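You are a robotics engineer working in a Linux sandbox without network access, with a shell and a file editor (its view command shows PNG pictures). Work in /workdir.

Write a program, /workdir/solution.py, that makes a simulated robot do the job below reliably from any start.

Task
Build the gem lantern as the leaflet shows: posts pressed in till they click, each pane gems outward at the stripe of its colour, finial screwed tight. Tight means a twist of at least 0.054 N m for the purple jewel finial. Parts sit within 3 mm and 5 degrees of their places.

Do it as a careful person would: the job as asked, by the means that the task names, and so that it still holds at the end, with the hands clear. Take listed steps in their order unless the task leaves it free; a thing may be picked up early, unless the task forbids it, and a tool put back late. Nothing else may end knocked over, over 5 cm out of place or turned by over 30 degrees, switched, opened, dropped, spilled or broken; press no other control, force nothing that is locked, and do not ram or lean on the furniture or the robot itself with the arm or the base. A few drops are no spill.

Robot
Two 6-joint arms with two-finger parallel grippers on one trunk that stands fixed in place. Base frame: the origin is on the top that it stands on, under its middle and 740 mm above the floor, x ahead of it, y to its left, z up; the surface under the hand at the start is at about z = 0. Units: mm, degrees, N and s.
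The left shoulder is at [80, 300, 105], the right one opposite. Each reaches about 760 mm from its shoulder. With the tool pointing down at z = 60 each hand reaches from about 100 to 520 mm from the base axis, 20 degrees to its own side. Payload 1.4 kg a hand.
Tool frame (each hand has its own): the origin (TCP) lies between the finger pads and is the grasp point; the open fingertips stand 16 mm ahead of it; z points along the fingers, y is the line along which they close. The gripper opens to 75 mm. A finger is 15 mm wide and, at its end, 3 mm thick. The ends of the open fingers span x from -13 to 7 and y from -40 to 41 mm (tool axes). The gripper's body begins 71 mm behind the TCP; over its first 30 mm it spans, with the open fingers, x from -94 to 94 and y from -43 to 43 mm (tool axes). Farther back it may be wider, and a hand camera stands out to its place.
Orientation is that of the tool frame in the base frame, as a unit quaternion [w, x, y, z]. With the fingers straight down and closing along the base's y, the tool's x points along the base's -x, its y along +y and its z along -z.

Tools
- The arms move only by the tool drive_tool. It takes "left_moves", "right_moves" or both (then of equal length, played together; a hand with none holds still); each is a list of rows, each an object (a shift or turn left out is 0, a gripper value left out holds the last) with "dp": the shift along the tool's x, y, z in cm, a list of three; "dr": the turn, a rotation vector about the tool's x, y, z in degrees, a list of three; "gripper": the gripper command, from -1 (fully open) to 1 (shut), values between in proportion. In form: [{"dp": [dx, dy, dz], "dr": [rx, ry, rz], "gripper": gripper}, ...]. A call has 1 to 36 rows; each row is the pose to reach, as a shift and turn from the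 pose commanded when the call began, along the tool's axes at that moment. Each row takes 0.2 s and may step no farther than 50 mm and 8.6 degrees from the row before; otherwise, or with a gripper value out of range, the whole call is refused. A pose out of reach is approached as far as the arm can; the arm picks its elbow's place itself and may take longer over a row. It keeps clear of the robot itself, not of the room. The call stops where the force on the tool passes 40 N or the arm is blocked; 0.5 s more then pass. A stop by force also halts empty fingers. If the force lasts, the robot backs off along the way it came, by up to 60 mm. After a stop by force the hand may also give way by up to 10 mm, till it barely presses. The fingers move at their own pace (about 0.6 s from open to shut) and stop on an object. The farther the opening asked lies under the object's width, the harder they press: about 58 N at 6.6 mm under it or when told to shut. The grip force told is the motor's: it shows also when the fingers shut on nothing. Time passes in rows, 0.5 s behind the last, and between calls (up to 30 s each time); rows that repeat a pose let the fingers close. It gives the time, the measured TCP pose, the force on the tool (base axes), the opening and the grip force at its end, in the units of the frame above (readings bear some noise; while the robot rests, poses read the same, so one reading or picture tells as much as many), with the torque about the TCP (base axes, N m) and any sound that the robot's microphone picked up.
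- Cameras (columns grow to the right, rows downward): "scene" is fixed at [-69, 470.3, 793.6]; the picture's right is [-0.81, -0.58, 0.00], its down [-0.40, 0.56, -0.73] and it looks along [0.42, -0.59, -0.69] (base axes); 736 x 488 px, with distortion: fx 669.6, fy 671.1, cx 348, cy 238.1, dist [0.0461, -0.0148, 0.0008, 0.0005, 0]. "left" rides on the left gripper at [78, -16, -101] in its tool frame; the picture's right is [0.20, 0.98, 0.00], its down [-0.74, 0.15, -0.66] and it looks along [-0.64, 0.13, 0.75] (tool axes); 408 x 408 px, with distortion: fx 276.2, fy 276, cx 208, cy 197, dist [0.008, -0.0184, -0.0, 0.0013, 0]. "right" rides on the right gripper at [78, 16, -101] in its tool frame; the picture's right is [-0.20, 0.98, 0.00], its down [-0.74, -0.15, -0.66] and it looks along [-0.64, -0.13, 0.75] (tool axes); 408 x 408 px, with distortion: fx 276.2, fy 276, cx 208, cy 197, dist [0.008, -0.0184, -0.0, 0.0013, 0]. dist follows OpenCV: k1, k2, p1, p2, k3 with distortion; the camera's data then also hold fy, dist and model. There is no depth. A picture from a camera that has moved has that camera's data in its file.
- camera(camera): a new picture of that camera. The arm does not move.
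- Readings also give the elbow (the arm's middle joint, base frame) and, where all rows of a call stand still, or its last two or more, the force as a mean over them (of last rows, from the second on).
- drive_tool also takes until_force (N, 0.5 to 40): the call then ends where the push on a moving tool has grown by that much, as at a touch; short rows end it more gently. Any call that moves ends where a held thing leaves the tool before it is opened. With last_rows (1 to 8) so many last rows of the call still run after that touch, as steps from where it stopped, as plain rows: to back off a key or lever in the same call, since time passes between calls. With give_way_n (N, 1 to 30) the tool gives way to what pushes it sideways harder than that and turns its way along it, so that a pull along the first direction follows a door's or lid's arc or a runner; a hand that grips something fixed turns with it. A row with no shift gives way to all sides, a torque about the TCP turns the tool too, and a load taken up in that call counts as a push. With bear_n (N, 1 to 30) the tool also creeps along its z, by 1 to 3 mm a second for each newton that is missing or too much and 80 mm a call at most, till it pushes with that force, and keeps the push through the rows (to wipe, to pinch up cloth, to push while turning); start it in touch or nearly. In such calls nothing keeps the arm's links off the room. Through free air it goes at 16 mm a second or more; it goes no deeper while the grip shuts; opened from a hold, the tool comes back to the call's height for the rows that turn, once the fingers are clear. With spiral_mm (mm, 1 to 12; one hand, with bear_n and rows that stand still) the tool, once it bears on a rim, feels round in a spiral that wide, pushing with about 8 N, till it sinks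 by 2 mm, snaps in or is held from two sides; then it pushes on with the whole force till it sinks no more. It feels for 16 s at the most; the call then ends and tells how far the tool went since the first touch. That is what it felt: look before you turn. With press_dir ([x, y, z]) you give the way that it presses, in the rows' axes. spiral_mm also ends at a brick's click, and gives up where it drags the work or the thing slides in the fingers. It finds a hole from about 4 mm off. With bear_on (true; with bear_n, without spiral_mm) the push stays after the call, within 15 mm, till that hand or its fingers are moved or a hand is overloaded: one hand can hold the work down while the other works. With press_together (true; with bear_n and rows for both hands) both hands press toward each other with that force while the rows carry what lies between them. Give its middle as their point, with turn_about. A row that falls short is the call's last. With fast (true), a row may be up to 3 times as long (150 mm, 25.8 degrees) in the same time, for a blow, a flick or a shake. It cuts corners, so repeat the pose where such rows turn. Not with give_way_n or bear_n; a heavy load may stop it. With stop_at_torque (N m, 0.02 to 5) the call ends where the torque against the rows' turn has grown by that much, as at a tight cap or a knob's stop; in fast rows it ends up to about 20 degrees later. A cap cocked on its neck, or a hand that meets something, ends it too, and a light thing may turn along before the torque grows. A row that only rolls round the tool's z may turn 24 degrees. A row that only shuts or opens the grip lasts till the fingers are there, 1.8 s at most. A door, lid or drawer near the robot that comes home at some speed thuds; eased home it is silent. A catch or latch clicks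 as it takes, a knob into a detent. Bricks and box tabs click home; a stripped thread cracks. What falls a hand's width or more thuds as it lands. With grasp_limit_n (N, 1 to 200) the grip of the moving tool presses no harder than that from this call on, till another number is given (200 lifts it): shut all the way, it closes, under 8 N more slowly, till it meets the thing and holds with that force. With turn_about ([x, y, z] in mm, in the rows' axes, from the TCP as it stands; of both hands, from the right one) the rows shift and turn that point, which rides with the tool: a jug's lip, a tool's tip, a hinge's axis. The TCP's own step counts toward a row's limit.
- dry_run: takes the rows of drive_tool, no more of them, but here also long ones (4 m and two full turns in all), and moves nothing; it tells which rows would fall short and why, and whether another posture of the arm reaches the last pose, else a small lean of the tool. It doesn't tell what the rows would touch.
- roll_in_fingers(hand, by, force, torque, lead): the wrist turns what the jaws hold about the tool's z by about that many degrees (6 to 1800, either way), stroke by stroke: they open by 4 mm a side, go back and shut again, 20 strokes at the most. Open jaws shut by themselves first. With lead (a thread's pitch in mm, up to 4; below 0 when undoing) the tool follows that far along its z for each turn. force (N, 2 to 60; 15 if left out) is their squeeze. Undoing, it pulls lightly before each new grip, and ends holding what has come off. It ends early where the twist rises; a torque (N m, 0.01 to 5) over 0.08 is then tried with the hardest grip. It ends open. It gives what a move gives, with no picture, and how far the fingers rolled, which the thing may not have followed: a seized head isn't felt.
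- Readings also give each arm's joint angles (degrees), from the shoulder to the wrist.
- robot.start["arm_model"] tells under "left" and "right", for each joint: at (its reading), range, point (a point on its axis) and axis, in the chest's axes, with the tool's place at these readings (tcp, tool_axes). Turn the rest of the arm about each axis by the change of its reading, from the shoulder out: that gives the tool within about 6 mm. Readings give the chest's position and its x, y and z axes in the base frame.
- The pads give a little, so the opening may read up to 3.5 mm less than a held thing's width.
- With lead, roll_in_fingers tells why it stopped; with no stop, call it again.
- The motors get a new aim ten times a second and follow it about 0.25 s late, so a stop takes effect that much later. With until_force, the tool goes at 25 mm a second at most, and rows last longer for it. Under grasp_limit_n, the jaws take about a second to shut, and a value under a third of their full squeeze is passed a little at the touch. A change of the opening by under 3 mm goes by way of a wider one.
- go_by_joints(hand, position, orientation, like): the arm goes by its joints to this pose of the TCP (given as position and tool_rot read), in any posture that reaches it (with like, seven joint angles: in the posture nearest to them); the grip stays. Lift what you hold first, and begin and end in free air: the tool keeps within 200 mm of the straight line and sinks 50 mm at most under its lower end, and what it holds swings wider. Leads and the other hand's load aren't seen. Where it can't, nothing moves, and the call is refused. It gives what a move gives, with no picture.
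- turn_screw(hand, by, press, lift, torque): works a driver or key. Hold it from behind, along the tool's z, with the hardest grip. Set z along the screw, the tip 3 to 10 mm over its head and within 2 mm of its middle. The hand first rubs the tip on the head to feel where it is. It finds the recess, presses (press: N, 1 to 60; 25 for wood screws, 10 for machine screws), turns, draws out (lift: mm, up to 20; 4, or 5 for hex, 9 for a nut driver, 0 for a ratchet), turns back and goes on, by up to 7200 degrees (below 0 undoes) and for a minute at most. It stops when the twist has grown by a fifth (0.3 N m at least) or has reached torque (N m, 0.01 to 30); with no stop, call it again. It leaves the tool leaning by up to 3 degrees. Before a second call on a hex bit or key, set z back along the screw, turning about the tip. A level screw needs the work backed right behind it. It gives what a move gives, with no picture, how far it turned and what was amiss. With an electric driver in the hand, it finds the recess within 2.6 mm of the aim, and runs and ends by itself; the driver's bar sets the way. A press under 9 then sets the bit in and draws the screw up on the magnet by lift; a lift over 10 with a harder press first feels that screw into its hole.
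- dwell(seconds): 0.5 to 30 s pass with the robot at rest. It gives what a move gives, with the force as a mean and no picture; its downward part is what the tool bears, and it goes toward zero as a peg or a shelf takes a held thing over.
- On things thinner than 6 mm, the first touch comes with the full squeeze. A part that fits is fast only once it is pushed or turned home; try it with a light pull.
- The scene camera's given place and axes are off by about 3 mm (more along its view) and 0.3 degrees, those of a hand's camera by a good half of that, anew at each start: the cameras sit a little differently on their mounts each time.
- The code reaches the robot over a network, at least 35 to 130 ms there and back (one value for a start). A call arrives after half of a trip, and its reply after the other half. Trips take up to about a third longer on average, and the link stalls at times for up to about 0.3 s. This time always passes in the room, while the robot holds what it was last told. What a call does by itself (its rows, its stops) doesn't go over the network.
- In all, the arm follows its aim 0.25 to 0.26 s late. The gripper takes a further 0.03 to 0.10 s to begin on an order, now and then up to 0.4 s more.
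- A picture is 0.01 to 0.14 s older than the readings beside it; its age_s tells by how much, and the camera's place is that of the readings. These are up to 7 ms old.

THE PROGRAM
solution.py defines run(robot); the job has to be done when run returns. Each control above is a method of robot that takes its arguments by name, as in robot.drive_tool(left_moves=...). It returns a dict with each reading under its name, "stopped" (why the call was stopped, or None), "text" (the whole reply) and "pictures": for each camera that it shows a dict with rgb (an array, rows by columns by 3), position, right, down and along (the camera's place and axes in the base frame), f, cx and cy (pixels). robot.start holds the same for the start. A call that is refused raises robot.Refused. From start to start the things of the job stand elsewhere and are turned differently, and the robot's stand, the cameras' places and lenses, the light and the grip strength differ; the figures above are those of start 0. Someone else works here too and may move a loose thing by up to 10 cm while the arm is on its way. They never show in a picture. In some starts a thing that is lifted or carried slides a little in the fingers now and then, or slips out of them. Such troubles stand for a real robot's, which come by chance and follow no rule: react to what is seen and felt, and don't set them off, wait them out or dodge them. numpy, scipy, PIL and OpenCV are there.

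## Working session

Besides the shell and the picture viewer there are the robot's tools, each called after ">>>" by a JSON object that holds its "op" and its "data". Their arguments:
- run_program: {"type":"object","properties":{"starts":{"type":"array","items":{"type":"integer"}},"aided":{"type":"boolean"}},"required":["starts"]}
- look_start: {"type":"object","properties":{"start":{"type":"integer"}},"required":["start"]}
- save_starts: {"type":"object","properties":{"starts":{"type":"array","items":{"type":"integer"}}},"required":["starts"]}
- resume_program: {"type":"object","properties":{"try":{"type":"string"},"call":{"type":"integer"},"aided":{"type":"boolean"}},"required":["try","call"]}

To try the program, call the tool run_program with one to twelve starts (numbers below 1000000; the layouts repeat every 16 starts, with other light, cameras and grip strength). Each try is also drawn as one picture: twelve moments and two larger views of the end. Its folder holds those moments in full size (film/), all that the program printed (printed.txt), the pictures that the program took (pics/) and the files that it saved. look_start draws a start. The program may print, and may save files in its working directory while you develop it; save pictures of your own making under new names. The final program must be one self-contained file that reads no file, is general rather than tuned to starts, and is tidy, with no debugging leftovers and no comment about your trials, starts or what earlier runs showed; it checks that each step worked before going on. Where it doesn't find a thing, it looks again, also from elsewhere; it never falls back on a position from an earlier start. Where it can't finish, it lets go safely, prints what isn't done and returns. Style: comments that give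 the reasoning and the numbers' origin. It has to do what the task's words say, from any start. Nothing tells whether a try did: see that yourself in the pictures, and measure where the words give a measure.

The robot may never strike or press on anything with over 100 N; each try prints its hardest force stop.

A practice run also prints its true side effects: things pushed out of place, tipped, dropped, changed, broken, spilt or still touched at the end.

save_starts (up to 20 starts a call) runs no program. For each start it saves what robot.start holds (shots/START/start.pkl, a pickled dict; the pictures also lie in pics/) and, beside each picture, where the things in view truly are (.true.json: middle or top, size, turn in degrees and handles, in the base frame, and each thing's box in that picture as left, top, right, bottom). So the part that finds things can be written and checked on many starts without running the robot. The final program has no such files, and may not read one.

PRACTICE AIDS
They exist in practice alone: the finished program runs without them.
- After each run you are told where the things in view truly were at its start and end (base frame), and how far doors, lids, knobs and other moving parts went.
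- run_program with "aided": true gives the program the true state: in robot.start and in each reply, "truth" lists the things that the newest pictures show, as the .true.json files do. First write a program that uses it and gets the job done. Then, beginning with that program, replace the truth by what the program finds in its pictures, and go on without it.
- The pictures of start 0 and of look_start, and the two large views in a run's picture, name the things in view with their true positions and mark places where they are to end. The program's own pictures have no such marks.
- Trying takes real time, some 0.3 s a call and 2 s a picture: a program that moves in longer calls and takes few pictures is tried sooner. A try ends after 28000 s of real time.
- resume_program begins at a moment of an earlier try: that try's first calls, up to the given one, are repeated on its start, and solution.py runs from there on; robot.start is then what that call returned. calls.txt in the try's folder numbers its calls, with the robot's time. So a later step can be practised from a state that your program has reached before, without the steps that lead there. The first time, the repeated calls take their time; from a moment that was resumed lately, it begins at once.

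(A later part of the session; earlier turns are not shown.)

```bash
cd /workdir; cat src/00_head.py src/10_geom.py src/20_shapes.py src/30_vision.py
```

```text
"""Builds the gem lantern."""
import collections
import functools
import heapq
import itertools

import cv2
import numpy as np
from scipy import ndimage
from scipy.spatial import ConvexHull
from scipy.spatial.transform import Rotation


# ---------------------------------------------------------------- frames and arm kinematics
# A pose is a 4x4 matrix; lengths are in mm, angles in degrees.

UP = np.array([0.0, 0.0, 1.0])
HANDS = ("right", "left")
SIDE = {"left": 1, "right": -1}
OTHER = {"left": "right", "right": "left"}


def norm(v):
    return np.linalg.norm(v, axis=-1)


def unit(v):
    v = np.asarray(v, float)
    return v / np.maximum(norm(v), 1e-9)[..., None]


def shift(*xyz):
    pose = np.eye(4)
    pose[:3, 3] = np.hstack(xyz)
    return pose


def turn(*vector):
    """The pose that turns about a rotation vector."""
    pose = np.eye(4)
    pose[:3, :3] = cv2.Rodrigues(np.radians(np.hstack(vector).astype(float)))[0]
    return pose


def about(axis, angle):
    """Turns about the x, y or z axis (0, 1, 2); an array of angles gives a stack of poses."""
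    angle = np.radians(angle)
    pose = np.zeros(np.shape(angle) + (4, 4)) + np.eye(4)
    i, j = (axis + 1) % 3, (axis + 2) % 3
    pose[..., i, i] = pose[..., j, j] = np.cos(angle)
    pose[..., j, i] = np.sin(angle)
    pose[..., i, j] = -np.sin(angle)
    return pose


def yawed(angle):
    return about(2, angle)


def nudge(six):
    """A shift and a rotation vector as a pose."""
    return shift(six[:3]) @ turn(six[3:])


def rotvec(pose):
    return Rotation.from_matrix(pose[..., :3, :3]).as_rotvec(degrees=True)


def inv(pose):
    return np.linalg.inv(pose)


def at(pose):
    return pose[..., :3, 3]


def carry(pose, points):
    """Points (rows) of a pose's frame in its parent's frame; also for a stack of poses."""
    turned = np.asarray(points, float) @ np.swapaxes(pose[..., :3, :3], -1, -2)
    return turned + (at(pose) if pose.ndim == 2 else at(pose)[..., None, :])


def tilt_of(pose):
    return np.degrees(np.arccos(np.clip(pose[..., 2, 2], -1, 1)))


def yaw_of(pose):
    return np.degrees(np.arctan2(pose[1, 0] - pose[0, 1], pose[0, 0] + pose[1, 1]))


def wrap(angle, period=360.0):
    return (angle + period / 2) % period - period / 2


def pivot(point, rotation):
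    return shift(point) @ rotation @ shift(-np.asarray(point))


# Link lengths, as they follow from the points and axes in robot.start["arm_model"].
ARM_FOOT = np.array([60.0, 300.0, 105.0])
SHOULDER_OUT, UPPER_ARM, FOREARM, FOREARM_BEND, WRIST_LINK = 20.0, 264.0, 252.24, 13.76, 74.0
WRIST_TO_TCP = np.array([44.0, 0.0, 166.5])
# The elbow stays 14 degrees short of straight, where forces reckoned from the motors grow without bound.
JOINT_RANGE = np.array([[-148, 173], [-88, 118], [28, 175], [-88, 88], [2, 178], [-118, 118]], float)


def link_frames(hand, joints):
    """Frames at the foot, shoulder, elbow, the wrist's three joints and the TCP."""
    q = np.moveaxis(np.asarray(joints, float), -1, 0)
    mirror = -SIDE[hand]
    steps = [shift(ARM_FOOT * [1, SIDE[hand], 1]) @ about(2, mirror * q[0]),
             shift(SHOULDER_OUT, 0, 0) @ about(1, q[1]),
             shift(0, 0, UPPER_ARM) @ about(1, q[2] - FOREARM_BEND),
             shift(0, 0, FOREARM) @ about(1, q[3] + FOREARM_BEND),
             shift(0, 0, WRIST_LINK) @ about(0, mirror * (q[4] - 90)),
             about(2, mirror * q[5]),
             shift(WRIST_TO_TCP)]
    return list(itertools.accumulate(steps, np.matmul))


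def forward(hand, joints):
    return link_frames(hand, joints)[-1]


def inverse(hand, tool):
    """Joint angles (elbow up) for a tool pose or a stack of them; NaN beyond the arm's length."""
    mirror = -SIDE[hand]
    wrist = at(tool) - tool[..., :3, :3] @ WRIST_TO_TCP - ARM_FOOT * [1, SIDE[hand], 1]
    heading = np.degrees(np.arctan2(wrist[..., 1], wrist[..., 0]))
    local = yawed(-heading) @ tool
    swing = np.degrees(np.arcsin(np.clip(-local[..., 1, 2], -1, 1)))
    roll = np.degrees(np.arctan2(local[..., 1, 0], local[..., 1, 1]))
    pitch = np.arctan2(local[..., 0, 2], local[..., 2, 2]) % (2 * np.pi)
    out = norm(wrist[..., :2]) - SHOULDER_OUT - WRIST_LINK * np.sin(pitch)
    rise = wrist[..., 2] - WRIST_LINK * np.cos(pitch)
    with np.errstate(invalid="ignore"):
        bend = np.arccos((out**2 + rise**2 - UPPER_ARM**2 - FOREARM**2) / (2 * UPPER_ARM * FOREARM))
    shoulder = np.degrees(np.arctan2(out, rise)
                          - np.arctan2(FOREARM * np.sin(bend), UPPER_ARM + FOREARM * np.cos(bend)))
    elbow = np.degrees(bend) + FOREARM_BEND
    return np.stack([mirror * heading, shoulder, elbow, np.degrees(pitch) - shoulder - elbow,
                     90 + mirror * swing, mirror * roll], -1)


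def joint_room(joints):
    """Degrees left to the nearest joint end; negative where the pose can't be reached.

    Those of a stretching elbow count a quarter, as they add little to the reach.
    """
    room = np.minimum((joints - JOINT_RANGE[:, 0]) * [1, 1, 0.25, 1, 1, 1], JOINT_RANGE[:, 1] - joints)
    return np.nan_to_num(room.min(-1), nan=-99.0)


# ---------------------------------------------------------------- shapes of the kit and the robot
# Sizes were measured in close pictures, with the plinth's 132 mm top as the ruler.

# Rough colours in full light. Only the direction of a change between two of them is used.
COLOUR = {"black": (52, 50, 48), "hole": (20, 19, 18), "wood": (215, 180, 128),
          "brown": (135, 95, 55), "white": (200, 188, 162), "steel": (120, 116, 106),
          "red": (194, 72, 76), "green": (60, 131, 65), "blue": (50, 82, 160),
          "yellow": (225, 186, 58), "purple": (96, 45, 123), "brass": (140, 98, 42),
          "room": (170, 168, 152), "robot": (40, 40, 40),
          "red gems": (110, 28, 24), "green gems": (50, 88, 36), "blue gems": (48, 60, 105),
          "yellow gems": (140, 104, 22)}
PAINTS = list(COLOUR)


def log_colour(rgb):
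    """Log brightness and two log colour ratios: shade changes only the first of them."""
    mix = np.array([[0.33, 0.34, 0.33], [1.0, -1.0, 0.0], [0.5, 0.5, -1.0]], np.float32)
    return np.log(np.asarray(rgb, np.float32) + 14) @ mix.T


PAINT_TONE = log_colour([COLOUR[paint] for paint in PAINTS])


class Solid:
    """A convex piece of one colour: its face planes and its edges."""

    def __init__(self, corners, paint):
        self.corners = np.asarray(corners, float)
        self.paint = PAINTS.index(paint)
        self.middle = (self.corners.min(0) + self.corners.max(0)) / 2
        self.radius = norm(self.corners - self.middle).max()
        hull = ConvexHull(self.corners)
        self.planes = np.unique(hull.equations.round(5) + 0.0, axis=0)
        self.edges = []
        for face, neighbours in enumerate(hull.neighbors):
            for corner, other in enumerate(neighbours):
                normals = hull.equations[[face, other], :3]
                if face < other and normals[0] @ normals[1] < 0.9999:
                    ends = self.corners[np.delete(hull.simplices[face], corner)]
                    self.edges.append((*ends, *normals))


def block(x, y, z, paint, pose=np.eye(4)):
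    return Solid(carry(pose, list(itertools.product(x, y, z))), paint)


def lathe(sides, profile, paint):
    """A regular polygon swept along z through (half width across the flats, height) pairs."""
    angles = (np.arange(sides) + 0.5) * 2 * np.pi / sides
    ring = np.c_[np.cos(angles), np.sin(angles)] / np.cos(np.pi / sides)
    return Solid([(*(r * corner), z) for r, z in profile for corner in ring], paint)


class Shape:
    """Solids in one frame, with points along their edges to match against pictures."""

    def __init__(self, solids):
        self.solids = solids
        self.corners = np.vstack([solid.corners for solid in solids])
        self.middle = (self.corners.min(0) + self.corners.max(0)) / 2
        self.bulk = solids[0].middle * UP  # the middle of the main piece, for shapes round z
        rows = []
        for number, solid in enumerate(solids):
            for start, end, first, second in solid.edges:
                length = norm(end - start)
                count = int(np.clip(length / 2.5, 1, 40))
                line = len(rows)
                rows += [(*(start + (end - start) * (i + 0.5) / count), *unit(end - start), *first,
                          *second, length / count, number, line) for i in range(count)]
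        rows = np.array(rows)
        self.point, self.along, self.first, self.second = np.split(rows[:, :12], 4, axis=1)
        self.spacing = rows[:, 12]
        self.solid, self.line = rows[:, 13:].T.astype(int)


QUARTERS = [yawed(90 * k) for k in range(4)]
BOARD_TOP, PLINTH_TOP, RACK_TOP, HOLDER_TOP = 9.0, 33.0, 26.0, 31.0
BOARD_X, BOARD_Y = (-95.0, 165.0), (-400.0, 400.0)
WALL_X, WALL_Y = 465.0, -570.0  # the table stands in a corner; 5 mm short of its edges there
SOCKET, POST_HEIGHT, TENON, RECESS_DEPTH = 45.0, 100.0, 12.0, 8.0
PANE_EDGE, PANE_HEIGHT = 39.4, 98.0
# The board's frame has its origin on the table under the plinth's middle; x points to the blue
# stripe and y to the yellow one.
STRIPE_YAW = {"blue": 0, "yellow": 90, "red": 180, "green": -90}
RACK_X, RACK_Y = -50.0, (165.0, 215.0, 265.0, 315.0)
HOLDER_X, HOLDER_Y = 95.3, (310.0, 190.0, -190.0, -310.0)
HOLDERS = [shift(HOLDER_X, y, BOARD_TOP) @ yawed(180) @ about(1, 1.5) for y in HOLDER_Y]


def board_shape():
    """The board with the posts' rack and the two slotted blocks of each pane's holder."""
    solids = [block(BOARD_X, BOARD_Y, (0, BOARD_TOP), "wood"),
              block((RACK_X - 16, RACK_X + 16), (145.5, 334.5), (BOARD_TOP, RACK_TOP), "brown")]
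    for y, side in itertools.product(HOLDER_Y, (-1, 1)):
        solids.append(block((HOLDER_X - 11.7, HOLDER_X + 11.7), (y + 30.5 * side, y + 44.5 * side),
                            (BOARD_TOP, HOLDER_TOP), "brown"))
    return Shape(solids)


def plinth_shape():
    """Origin at the middle of the top. Stripes and sockets are drawn as thin layers."""
    solids = [block((-66, 66), (-66, 66), (BOARD_TOP - PLINTH_TOP, 0), "black")]
    for colour, yaw in STRIPE_YAW.items():
        solids.append(block((50.2, 63.7), (-30.1, 30.1), (-1, 0.1), colour, yawed(yaw)))
        solids.append(block((39.5, 50.5), (39.5, 50.5), (-1, 0.1), "hole", yawed(yaw)))
    return Shape(solids)


def post_shape():
    """Origin at the shoulder. Four ribs form the grooves, which open into funnels at the top."""
    rib = [(x, y, z) for *span, z in ((2.2, 9, 0), (2.2, 9, 95.2), (4.1, 7.85, POST_HEIGHT))
           for x in span for y in span]
    return Shape([Solid(carry(quarter, rib), "black") for quarter in QUARTERS]
                 + [lathe(4, [(4.6, 0), (4.6, POST_HEIGHT)], "black"),
                    lathe(4, [(4.9, -TENON), (4.9, 0)], "black")])


def pane_shape(colour):
    """Origin at the middle of the lower edge; the gems face +x."""
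    return Shape([block((-1.5, 1.5), (-PANE_EDGE, PANE_EDGE), (0, PANE_HEIGHT), "white"),
                  block((1.4, 1.7), (-30, 30), (2.3, 95), colour + " gems")])


BOARD = board_shape()
PLINTH = plinth_shape()
POST = post_shape()
CANDLE = Shape([lathe(24, [(19, 0), (19, 36)], "white"),
                lathe(12, [(2, 37), (4, 42), (4, 46), (0.8, 57)], "brass")])
# The roof's underside is a tray whose chamfered rim leads it onto the posts from 3 mm off.
TRAY_DEPTH, KNOB_TOP, STUD, THREAD, THREAD_PITCH = 8.0, 54.0, 8.0, 6.0, 1.0
ROOF = Shape([lathe(4, [(60, 0), (60, 11.1), (16, 34)], "black"),
              lathe(4, [(14, 34), (14, KNOB_TOP)], "black"),
              lathe(8, [(3, KNOB_TOP), (3, KNOB_TOP + STUD - 1), (2, KNOB_TOP + STUD)], "steel")])
FINIAL = Shape([lathe(8, [(8.5, 9), (12, 14), (12, 24.3), (5.3, 32)], "purple"),
                lathe(16, [(8.5, 0), (8.5, 9)], "brass")])
# An A3 card that leans back by 27 degrees; origin at the middle of its lower edge.
LEAFLET = Shape([block((0, 3), (-211, 211), (-2, 297), "white", about(1, 27.0))])


def finger_corners(side):
    """A finger with its pad at y = 0: a wedge that widens and thickens toward the hand."""
    sections = ((16, -7, 3), (-14, -32, 7), (-52, -66, 23), (-71, -94, 23))
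    return np.array([(x, side * y, z) for z, back, thick in sections
                     for x in (back, 7) for y in (0, thick)], float)


def padded(corners, margin):
    return Solid([corner + margin * step for corner in np.asarray(corners, float)
                  for step in np.vstack([np.eye(3), -np.eye(3)])], "robot")


def box_corners(x, y, z):
    return np.array(list(itertools.product(x, y, z)), float)


# What the robot hides in a picture, with a margin for how well its place is known.
FINGER_MASK = {side: Shape([padded(finger_corners(side)[:12], 3)]) for side in (-1, 1)}
PALM_MASK = Shape([padded(box_corners((-94, 7), (-62, 62), (-100, -55)), 4)])
WRIST_MASK = Shape([padded(box_corners((-80, -10), (-35, 35), (-200, -100)), 10),
                    padded(box_corners((-15, 105), (-30, 30), (-130, -92)), 10)])
LINK_MASKS = [Shape([padded(box_corners((-50, 50), (-45, 45), z), 15)])
              for z in ((-105, 30), (-20, UPPER_ARM + 20), (-30, FOREARM + 20), (-30, 100))]
# In the base frame: the pole between the arms with its foot, and the plates under the arms.
STAND = Shape([lathe(8, [(60, 0), (60, 75)], "robot"),
               block((-25, 30), (-22, 22), (0, 500), "robot", about(1, -16.0)),
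               *(block((15, 105), (190 * side, 410 * side), (0, 8), "robot") for side in (-1, 1))])


# ---------------------------------------------------------------- pictures

class Picture:
    """One picture with its lens."""

    def __init__(self, camera, data):
        self.camera = camera
        self.rgb = np.asarray(data["rgb"])
        self.size = np.array(self.rgb.shape[1::-1])
        self.focal = np.array([data["f"], data.get("fy", data["f"])])
        self.centre = np.array([data["cx"], data["cy"]])
        self.lens = np.array(data.get("dist", np.zeros(5)), float)
        u, _, vt = np.linalg.svd(np.array([data["right"], data["down"], data["along"]]).T)
        self.told = shift(data["position"])
        self.told[:3, :3] = u @ vt
        self.smooth = cv2.GaussianBlur(self.rgb.astype(np.float32), (0, 0), 0.7)
        self.tone = log_colour(self.smooth)

    def pixel(self, points):
        """Where points given in the camera's frame appear."""
        xy = points[..., :2] / np.maximum(points[..., 2:], 1.0)
        x, y = xy[..., 0], xy[..., 1]
        k1, k2, p1, p2, k3 = self.lens
        r2 = np.minimum(x * x + y * y, 2.0)
        radial = 1 + r2 * (k1 + r2 * (k2 + r2 * k3))
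        xy2 = np.clip(2 * x * y, -2, 2)
        skew = np.stack([p1 * xy2 + p2 * (r2 + np.minimum(2 * x * x, 4)),
                         p2 * xy2 + p1 * (r2 + np.minimum(2 * y * y, 4))], -1)
        return self.centre + self.focal * (xy * radial[..., None] + skew)

    def rays(self, pixels):
        """Directions in the camera's frame, scaled to a depth of 1."""
        pixels = np.asarray(pixels, float).reshape(-1, 2)
        rays = np.c_[(pixels - self.centre) / self.focal, np.ones(len(pixels))]
        for _ in range(3):
            rays[:, :2] += (pixels - self.pixel(rays)) / self.focal
        return rays

    def holds(self, pixels, margin=3):
        return ((pixels >= margin) & (pixels <= self.size - 1 - margin)).all(-1)


def sample(image, pixels):
    """Image values at a 2-D array of pixel positions."""
    return cv2.remap(image, pixels.astype(np.float32), None, cv2.INTER_LINEAR,
                     borderMode=cv2.BORDER_REPLICATE)


def cast(scene, eye, rays):
    """What each ray meets first in a list of (shape, pose): distance, body, solid, face, paint."""
    depth = np.full(len(rays), np.inf)
    met = np.full((len(rays), 4), -1)
    met[:, 3] = PAINTS.index("room")
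    length2 = (rays**2).sum(1)
    for body, (shape, pose) in enumerate(scene):
        origin, local = (eye - at(pose)) @ pose[:3, :3], rays @ pose[:3, :3]
        for number, solid in enumerate(shape.solids):
            toward = solid.middle - origin
            near = np.flatnonzero(toward @ toward - (local @ toward)**2 / length2 < solid.radius**2)
            if not len(near):
                continue
            rate = local[near] @ solid.planes[:, :3].T + 1e-12
            reach = -(solid.planes[:, :3] @ origin + solid.planes[:, 3]) / rate
            entries = np.where(rate < 0, reach, -np.inf)
            entry = entries.max(1)
            hit = ((entry < np.where(rate > 0, reach, np.inf).min(1)) & (entry > 0)
                   & (entry < depth[near]))
            depth[near[hit]] = entry[hit]
            met[near[hit]] = (body, number, 0, solid.paint)
            met[near[hit], 2] = entries.argmax(1)[hit]
    return depth, met


class Edges:
    """The edges that one body of a scene should show, and the steps in the picture near them."""

    MISS = 0.08  # weight of "this edge does not show" against a clear step's weight of 1

    def __init__(self, picture, camera, scene, body):
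        shape, pose = scene[body]
        self.picture = picture
        sight = carry(inv(pose), at(camera)) - shape.point
        first, second = (sight * shape.first).sum(1) > 0, (sight * shape.second).sum(1) > 0
        sharp = (shape.first * shape.second).sum(1) < 0.85
        to_camera = inv(camera) @ pose
        local = carry(to_camera, shape.point)
        pixel = picture.pixel(local)
        along = picture.pixel(carry(to_camera, shape.point + shape.along)) - pixel
        stride = np.ceil(3.5 / np.maximum(norm(along) * shape.spacing, 0.05)).astype(int)
        keep = np.flatnonzero(((first != second) | (first & sharp)) & (local[:, 2] > 25)
                              & picture.holds(pixel) & (np.arange(len(local)) % stride == 0))
        across = unit(along[keep]) @ np.array([[0, 1], [-1, 0]])
        sides = np.vstack([pixel[keep] - 1.3 * across, pixel[keep] + 1.3 * across, pixel[keep]])
        depth, met = cast(scene, at(camera), picture.rays(sides) @ camera[:3, :3].T)
        before, after, _ = np.split(met, 3)
        own = [(side[:, 0] == body) & (side[:, 1] == shape.solid[keep]) for side in (before, after)]
        behind = depth.reshape(3, -1) - local[keep, 2]
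        masked = (met[:, 3].reshape(3, -1) == PAINTS.index("robot")) & (behind < 5)
        shows = (own[0] | own[1]) & (before != after).any(1) & (behind[2] > -0.6) & ~masked.any(0)
        keep = keep[shows]
        self.count = len(keep)
        self.pixel, self.across = pixel[keep], across[shows]
        self.change = PAINT_TONE[after[shows, 3]] - PAINT_TONE[before[shows, 3]]
        self.clear = norm(self.change) > 0.5
        # Pixels across the edge for each mm of shift and each degree of turn about the middle.
        points = carry(pose, shape.point[keep])
        push = np.stack([((picture.pixel(carry(inv(camera), points + 0.1 * axis)) - self.pixel)
                          * self.across).sum(1) / 0.1 for axis in np.eye(3)], 1)
        self.centre = carry(pose, shape.middle)
        self.rate = np.c_[push, np.radians(np.cross(points - self.centre, push))]
        # Points of one edge share its error of about 0.3 px and 0.15 mm, so each counts for less.
        mates = np.bincount(shape.line[keep], minlength=1)[shape.line[keep]]
        self.variance = 0.3**2 + (0.3**2 + (0.15 * norm(push))**2) * (1 + mates) / 2
        self.vote = np.where(self.clear, 1.0, 0.6) / np.sqrt(1 + mates / 4)
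        self.offset = self.strength = None

    def search(self, span):
        """Finds the best steps in colour within span pixels to both sides of each point."""
        steps = np.arange(-span - 2, span + 2.01, 0.5)
        line = self.pixel[:, None] + steps[None, :, None] * self.across[:, None]
        aside = (self.across @ np.array([[0, 1], [-1, 0]]))[:, None]
        colours = sum(sample(self.picture.smooth, line + k * aside) for k in (-1.2, 0, 1.2)) / 3
        slope = norm(colours[:, 4:-2] - colours[:, 2:-4])
        tone = log_colour(colours)
        change = (tone[:, 6:] - tone[:, :-6])[:, 1:-1]
        agree = np.maximum((unit(change) * unit(self.change)[:, None]).sum(2), 0)
        wanted = np.minimum(0.45 * norm(self.change), 0.5)[:, None] + 1e-6
        strength = np.where(self.clear[:, None], np.minimum(norm(change) / wanted, 1) * agree**2,
                            np.clip(norm(change) / 0.15 - 0.2, 0, 0.8))
        low, peak, high = slope[:, :-2], slope[:, 1:-1], slope[:, 2:]
        strength *= (peak > low) & (peak >= high) & self.picture.holds(line[:, 4:-4], 1)
        offset = steps[4:-4] + 0.25 * (high - low) / np.maximum(2 * peak - low - high, 1e-3)
        best = np.argsort(-strength, axis=1)[:, :3 + int(span / 6)]
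        self.strength = np.take_along_axis(strength, best, 1)
        self.offset = np.clip(np.take_along_axis(offset, best, 1), -99, 99)

    def _kernel(self, moves, blur):
        miss = self.offset - (moves @ self.rate.T)[..., None]
        return self.strength * np.exp(-0.5 * np.minimum((miss / blur)**2, 40))

    def score(self, moves, blur):
        return np.log1p(self._kernel(moves, blur).max(-1) / self.MISS) @ self.vote

    def merit(self, move, mean, spread):
        """The score beyond chance (1 for each edge, of up to 2.6), less what a normal prior objects."""
        objection = (move - mean) @ np.linalg.solve(spread + 1e-8 * np.eye(6), move - mean) / 2
        return self.score(move, 0.9) - self.vote.sum() - objection

    def share(self, move):
        """The part of the edges that the picture shows where this move puts them."""
        found = self._kernel(move, 0.9).max(-1) > 0.2
        return float(found @ self.vote / self.vote.sum())

    def evidence(self, move, blur):
        """Normal equations for the move, each step weighted by how near this move comes to it."""
        kernel = self._kernel(move, blur)
        weight = kernel / (self.MISS + kernel.sum(1, keepdims=True)) / self.variance[:, None]
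        weight /= max(1.0, blur)**2
        return (self.rate.T * weight.sum(1)) @ self.rate, self.rate.T @ (weight * self.offset).sum(1)

    def best_move(self, mean, spread, wide):
        """The most likely move under a normal prior. A wide search starts from many draws."""
        stiffness = np.linalg.inv(spread + 1e-8 * np.eye(6))
        starts, blurs = [np.zeros(6)], [1.2, 0.8, 0.6, 0.6]
        if wide:
            doubt = np.sqrt(((self.rate @ spread) * self.rate).sum(1))
            self.search(int(np.clip(3 * np.percentile(doubt, 80), 5, 70)))
            blur = np.clip(np.median(doubt) / 3.5, 1.2, 6)
            draws = np.random.default_rng(0).multivariate_normal(mean, 1.3 * spread, 900,
                                                                 check_valid="ignore")
            scores = np.hstack([self.score(some, blur) for some in np.split(draws, 9)])
            starts += list(draws[np.argsort(-scores)[:12]])
            blurs = list(np.geomspace(blur, 0.6, 9))
        else:
            self.search(5)
        moves = []
        for move in starts:
            for blur in blurs:
                information, pull = self.evidence(move, blur)
                move = np.linalg.solve(information + stiffness, pull + stiffness @ mean)
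            moves.append(move)
        return max(moves, key=lambda move: self.merit(move, mean, spread))
```

```bash
cd /workdir; cat src/50_room.py src/60_arm.py
```

```text
# ---------------------------------------------------------------- keeping clear

FULL_OPEN = 75.0
TUCKED = np.array([0.0, -40, 95, 70, 90, 0])  # hand high and drawn back
LOOKOUT = np.array([25.0, -10, 95, 85, 90, 0])  # hand 200 mm high, its camera on the table's middle
ASIDE = -30.0  # heading of an arm that is out of the way
PAD = 8.0  # the pads bear this far ahead of the TCP, halfway to the fingertips


def hold(point, yaw, pitch):
    """Tool poses with the pads at a point: yawed, and leaning forward from straight down."""
    return shift(point) @ yawed(yaw) @ about(1, 180.0 - np.asarray(pitch)) @ shift(0, 0, -PAD)


def parked(world, hand, heading=ASIDE):
    """Joint angles of the tucked arm, swung as far toward a heading as the side wall allows."""
    for angle in np.linspace(heading, 0, 7):
        joints = np.r_[angle, TUCKED[1:]]
        if min(at(frame)[1] for frame in world.links(hand, joints)) > WALL_Y + 115:
            break
    return joints


def hand_balls(hand, width):
    """The gripper, wrist and camera as rows of x, y, z and radius in the tool's frame."""
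    corners = finger_corners(1)[1::4]
    balls = []
    for z in (16, 10, 3, -5, -14, -23, -32, -42, -52, -62, -71):
        back, thick = (np.interp(-z, -corners[:, 2], corners[:, k]) for k in (0, 1))
        xs = np.linspace(back, 7, int((7 - back) / 9) + 2)
        outline = [(x, thick) for x in xs] + [(x, y) for x in (back, 7) for y in (0, thick / 2)]
        balls += [(x, side * (width / 2 + y), z, 0) for x, y in outline for side in (-1, 1)]
    # The body's rear edge gets 6 mm extra: it swings that far when a held part sits 3 degrees askew.
    balls += [(x, y, -80, 14 + 6 * (x < -80)) for x in np.linspace(-84, -3, 5) for y in (-32, -11, 11, 32)]
    balls += [(-44, 0, z, r) for z, r in ((-110, 40), (-140, 34), (-170, 40))]
    balls += [(x, -SIDE[hand] * (x + 44) / 8, -112, 8) for x in range(-10, 75, 12)]
    balls += [(86, -SIDE[hand] * 18, -111, 21)]
    return np.array(balls, float)


def outline_balls(shape):
    """A held part as points along its edges."""
    points = np.vstack([shape.corners, shape.point[::4]])
    points = np.unique(points.round(), axis=0)
    points = points[np.unique((points / 5).round(), axis=0, return_index=True)[1]]
    return np.c_[points, np.zeros(len(points))]


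POST_BOX = block((-9, 9), (-9, 9), (0, POST_HEIGHT), "black")
ARM_BASE = lathe(8, [(48, -105), (48, 40)], "robot")
KEEP_OUT = lathe(16, [(90, -105), (90, -10), (48, 40)], "robot")  # the controller's margin round it
# Household things stand beyond the board's left end; the arms stay above them.
ROOM = [block((-170, 380), (430, 680), (0, 110), "room"),
        block((-900, 900), (WALL_Y - 500, WALL_Y), (0, 1500), "room"),
        block((WALL_X, WALL_X + 500), (-900, 1500), (0, 1500), "room")]
ELBOW_BALLS = np.array([[0, 0, 0, 50.0], [-55, 0, 14, 45]])
WRIST_BALLS = np.array([[0, 0, 0, 45.0], [-35, 0, WRIST_LINK, 42],
                        *([-72, y, WRIST_LINK + z, 16] for y in (-20, 20) for z in (-20, 20))])


class Obstacles:
    """What one hand must not touch, as the world is believed to be now."""

    def __init__(self, world, hand, ignore=(), other_parked=False):
        self.world, self.hand = world, hand
        solids = [(solid, np.eye(4)) for solid in BOARD.solids + ROOM]
        solids += [(ARM_BASE, world.links(side)[0]) for side in HANDS]
        for part in world.known():
            if part not in ignore and (part.base or part).hand != hand:
                own = {"post": [POST_BOX], "plinth": PLINTH.solids[:1]}.get(part.kind, part.shape.solids)
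                solids += [(solid, world.pose(part)) for solid in own]
        for part in world.parts:
            if part.hint:  # a lost part may have come to rest anywhere round there, also on top of things
                corners = carry(world.place(part.hint), part.shape.corners)
                spans = np.c_[corners.min(0) - 50, corners.max(0) + [50, 50, 20]]
                solids.append((block(*spans, "room"), np.eye(4)))
        frames = world.links(OTHER[hand], parked(world, OTHER[hand]) if other_parked else None)
        for shape, pose in [*zip(LINK_MASKS[1:], frames[1:]), (WRIST_MASK, frames[-1]),
                            (PALM_MASK, frames[-1]), (PALM_MASK, frames[-1] @ shift(0, 0, 65))]:
            solids += [(solid, pose) for solid in shape.solids]
        self.solids = []
        for solid, pose in solids:
            corners = carry(pose, solid.corners)
            self.solids.append((solid.planes @ inv(pose), corners.min(0), corners.max(0)))

    def gaps(self, poses, balls, enough=40.0):
        """How far some balls are (up to `enough`): a row for each pose, a column for each thing."""
        points, radii = carry(poses, balls[:, :3]), balls[:, 3]
        low, high = (points - radii[:, None]).min(1), (points + radii[:, None]).max(1)
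        gaps = np.full((len(self.solids), len(poses)), enough)
        for gap, (planes, box_low, box_high) in zip(gaps, self.solids):
            gap[:] = np.maximum(box_low - high, low - box_high).max(1)
            near = gap < enough
            if near.any():
                distance = (points[near] @ planes[:, :3].T + planes[:, 3]).max(2) - radii
                gap[near] = np.maximum(gap[near], distance.min(1))
        return np.minimum(np.c_[gaps.T, low[:, 2]], enough)

    def hand_gaps(self, joints, width):
        """The same for hand and arm, at rows of joint angles.

        The hand's gaps to its own arm are added. They count threefold, being known much better.
        """
        frames = self.world.links(self.hand, joints)
        balls = hand_balls(self.hand, width)
        gaps = np.min([self.gaps(frames[-1], balls), self.gaps(frames[3], WRIST_BALLS),
                       self.gaps(frames[2], ELBOW_BALLS)], 0)
        balls = balls[balls[:, 2] > -120]
        foot, upper_arm, forearm = (carry(inv(frame) @ frames[-1], balls[:, :3]) for frame in frames[:3])
        own = [(foot @ KEEP_OUT.planes[:, :3].T + KEEP_OUT.planes[:, 3]).max(2)]
        for local, length, girth in ((upper_arm, UPPER_ARM, 38), (forearm, FOREARM - 60, 40)):
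            local[..., 2] -= np.clip(local[..., 2], 0, length)
            own.append(norm(local) - girth)
        return np.c_[gaps, 3 * (own - balls[:, 3]).min(2).T]


# ---------------------------------------------------------------- moving an arm

class Stuck(Exception):
    """A step could not be done."""


class Lost(Exception):
    """A part is not where it was believed to be."""

    def __init__(self, part):
        super().__init__(f"lost the {part.name}")
        self.part = part


# N m per degree, from pressing a fingertip on the plinth: a stiff shoulder and a soft wrist.
JOINT_STIFFNESS = np.radians([400, 400, 400, 10, 10, 10])
MM_PER_DEGREE = np.array([7, 7, 6, 4, 3, 2.5])  # roughly how far each joint moves the hand


def eased(count):
    """Fractions of the way for `count` rows that start and end slowly."""
    return (1 - np.cos(np.linspace(0, np.pi, count + 1)[1:])) / 2


def joint_path(corners):
    """Joint angles through some corners, about 9 mm of the hand's way apart, and that way."""
    corners = np.array(corners)
    run = np.r_[0, np.cumsum(norm(np.diff(corners, axis=0) * MM_PER_DEGREE) + 1e-6)]
    along = np.linspace(0, run[-1], int(run[-1] / 9) + 3)
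    return np.stack([np.interp(along, run, column) for column in corners.T], 1), along


def raised(joints, by):
    """A posture with the hand higher up, by about 5 mm for each unit, within the joints' ranges."""
    return np.clip(joints - by * np.array([0, 0.8, 0.1, 0.3, 0, 0]), *(JOINT_RANGE + [3, -3]).T)


def detours(start, goal):
    """Corners of random ways, for a hand that is hemmed in from above as well."""
    chance = np.random.default_rng(0)
    for _ in range(150):
        corners = [start, (start + goal) / 2, goal] + chance.normal(0, [12, 5, 8, 8, 3, 3], (3, 6))
        yield raised(corners, chance.uniform(0, [[8], [30], [8]]))


class Arm:
    """Moves one hand to true poses, by way of the errors that the world has learned."""

    def __init__(self, world, hand):
        self.world, self.hand = world, hand
        self.aim = world.told[hand]  # the commanded pose, from which rows count
        self.heard = ""

    def pose(self):
        return self.world.tool(self.hand)

    def width(self):
        return self.world.width[self.hand]

    def load(self):
        return next((part for part in self.world.parts if part.hand == self.hand), None)

    def force(self):
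        reply = self.world.reply
        force = reply.get(self.hand + "_mean force", reply[self.hand + "_contact_force"])
        return self.world.pose(self.world.stand)[:3, :3] @ force

    def drive(self, aims, width=None, touching=False, **options):
        """Sends commanded poses as rows; returns why it was stopped, if it was.

        In free air the command is taken to be where the hand came to rest, so that the next move
        also makes up for what friction held back. While touching, the two differ on purpose.
        """
        stopped = None
        for first in range(0, len(aims), 36):
            steps = inv(self.aim) @ np.array(aims[first:first + 36])
            rows = [{"dp": (at(step) / 10).tolist(), "dr": rotvec(step).tolist()} for step in steps]
            if width is not None:
                rows[0]["gripper"] = float(np.clip(1 - 2 * width / FULL_OPEN, -1, 1))
            try:
                reply = self.world.robot.drive_tool(**{self.hand + "_moves": rows}, **options)
            except self.world.robot.Refused as refusal:
                raise Stuck(f"a move was refused: {refusal}") from None
            self.world.hear(reply)
            self.heard += str(reply.get("heard", ""))
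            stopped = reply["stopped"]
            self.aim = self.aim @ steps[-1]
            if stopped:
                break
        self.world.moved(self.hand, touching)
        if stopped or not touching:
            self.relax()
        if self.load() and self.width() < GRIPS[self.load().kind].width * 0.6:
            raise Lost(self.load())
        if stopped and not touching:
            raise Stuck(f"the {self.hand} hand was stopped on its way")
        return stopped

    def relax(self):
        self.aim = self.world.told[self.hand]

    def grip(self, width, squeeze=None, touching=False, rows=3):
        options = {} if squeeze is None else {"grasp_limit_n": squeeze}
        self.drive([self.aim] * rows, width, touching, **options)

    def set_down(self):
        """Lowers the held part straight down until it touches something."""
        part = self.load()
        height = carry(self.world.pose(part), part.shape.corners)[:, 2].min()
        self.drive(self.rows_to(shift(-height * UP) @ self.aim, 5), touching=True, until_force=8)

    def aim_for(self, pose, force=(0, 0, 0), point=None):
        """The command that puts the tool at a true pose while it exerts a force at a point."""
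        joints = self.world.joints_for(self.hand, pose)
        if joint_room(joints) < -1:
            raise Stuck(f"the {self.hand} hand can't reach {at(pose).round()}")
        frames = self.world.links(self.hand, joints)
        point = at(pose) if point is None else point
        mirror = -SIDE[self.hand]
        axes = ((2, mirror), (1, 1), (1, 1), (1, 1), (0, mirror), (2, mirror))
        effort = [sign * frame[:3, axis] @ np.cross(point - at(frame), force) / 1000
                  for frame, (axis, sign) in zip(frames, axes)]
        return forward(self.hand, joints + effort / JOINT_STIFFNESS)

    def reachable(self, pose):
        """The pose, tipped outward about the fingertips as far as it takes to get that high."""
        tip = carry(pose, [0, 0, 2 * PAD])
        axis = unit(np.cross(tip - at(self.world.links(self.hand)[0]), UP))
        for angle in range(0, 40, 2):
            tipped = pivot(tip, turn(axis * angle)) @ pose
            if joint_room(self.world.joints_for(self.hand, tipped)) > 0.5:
                return tipped
        return pose

    def rows_to(self, goal, step, start=None):
        """Commands along a straight line, about `step` mm a row at the most."""
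        start = self.aim if start is None else start
        way, spin = at(goal) - at(start), rotvec(goal @ inv(start))
        count = int(max(norm(way) / step, norm(spin) / 7.5) * np.pi / 2) + 1
        return [shift(way * t) @ pivot(at(start), turn(spin * t)) @ start for t in eased(count)]

    def line(self, pose, step=18.0, width=None, touching=False, **options):
        """Moves straight to a pose and rests there for two rows, for a steady picture and force."""
        rows = self.rows_to(self.aim_for(pose), step)
        return self.drive(rows + rows[-1:] * 2, width, touching, **options)

    def settle(self, pose, point=(0, 0, 0), within=0.35):
        """Repeats a move in free air until friction leaves a point of the tool close enough."""
        for _ in range(4):
            self.line(pose)
            if norm(carry(self.pose(), point) - carry(pose, point)) < within:
                break

    def low_ways(self, start, goal):
        """Corners of ways that only lift the hand over a stretch, the lowest first."""
        stations = np.linspace(0, 1, 5)
        poses = self.world.links(self.hand, start + np.outer(stations, goal - start))[-1]
        ways = []
        for lift in (15, 30, 50, 75, 105, 140):
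            corners = self.world.joints_for(
                self.hand, np.array([self.reachable(shift(UP * lift) @ pose) for pose in poses]))
            for first, last in itertools.combinations_with_replacement(range(5), 2):
                if joint_room(corners[[first, last]]).min() > 0:
                    ways.append((lift * (1 + stations[last] - stations[first]), corners[[first, last]]))
        return [corners for _, corners in sorted(ways, key=lambda way: way[0])]

    def ways(self, start, goal):
        """Corners of ever higher ways. A load goes low and level, where a fall does least harm."""
        yield []
        if self.load():
            yield from self.low_ways(start, goal)
        for by in (5, 10, 16, 24, 34):
            yield [raised((start + goal) / 2, by)]
            yield [raised(start, by), raised(goal, by)]
        for by in (0, 12):
            yield [raised(start, by), np.r_[start[0], TUCKED[1:]], np.r_[goal[0], TUCKED[1:]],
                   raised(goal, by)]
        yield [TUCKED]

    def route(self, goal, width):
        """The first way through joint space that keeps well clear, else the best free one, else None."""
        start = self.world.joints[self.hand]
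        obstacles = Obstacles(self.world, self.hand)
        part = self.load()
        outline = outline_balls(part.shape) if part else None

        def gaps(path):
            gap = obstacles.hand_gaps(path, width)
            if part:
                poses = self.world.links(self.hand, path)[-1] @ inv(self.world.grasp(part))
                gap = np.c_[gap, obstacles.gaps(poses, outline)]
            return gap

        first, last = gaps(np.array([start, goal]))
        best = -np.inf, None
        last_resort = itertools.takewhile(lambda _: best[1] is None, detours(start, goal))
        for vias in itertools.chain(self.ways(start, goal), last_resort) if last.min() > 0 else []:
            path, along = joint_path([start, *vias, goal])
            gap = gaps(path)
            # 20 mm from each thing, unless the way has to begin or end nearer to that one.
            wanted = np.minimum(np.add.outer(along / 12, first), np.add.outer(along[::-1] / 12, last))
            spare = (gap - np.minimum(wanted - 2, 20)).min()
            if spare > best[0] and (gap >= np.minimum(np.minimum(first, last) - 4, 3)).all():
                best = spare, path
            if spare >= 0:
                break
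        return best[1]

    def travel(self, goal, width=None):
        """Goes through free air to a true pose or to joint angles."""
        if np.ndim(goal) == 2:
            goal = inverse(self.hand, self.aim_for(goal))
        path = self.route(goal, max(self.width(), width or 0))
        if path is None:
            raise Stuck(f"the {self.hand} hand finds no clear way")
        self.follow(path, width)

    def follow(self, path, width=None):
        """Plays a way through joint space as rows that speed up and slow down gently."""
        poses = forward(self.hand, path)
        steps = inv(poses[:-1]) @ poses[1:]
        rows = np.r_[0, np.cumsum(np.max([norm(at(steps)) / 32, norm(rotvec(steps)) / 7,
                                          np.abs(np.diff(path, axis=0)).max(1) / 10], 0) + 1e-6)]
        speeds = np.r_[0.3, 0.65, np.ones(max(int(rows[-1]) - 1, 0)), 0.7, 0.4, 0.15]
        marks = np.cumsum(speeds) / speeds.sum() * rows[-1]
        aims = list(forward(self.hand, np.stack([np.interp(marks, rows, c) for c in path.T], 1)))
        self.drive(aims + aims[-1:] * 2, width)

    def park(self, heading=ASIDE):
        joints = parked(self.world, self.hand, heading)
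        if np.abs(self.world.joints[self.hand] - joints).max() > 3:
            self.travel(joints)
```

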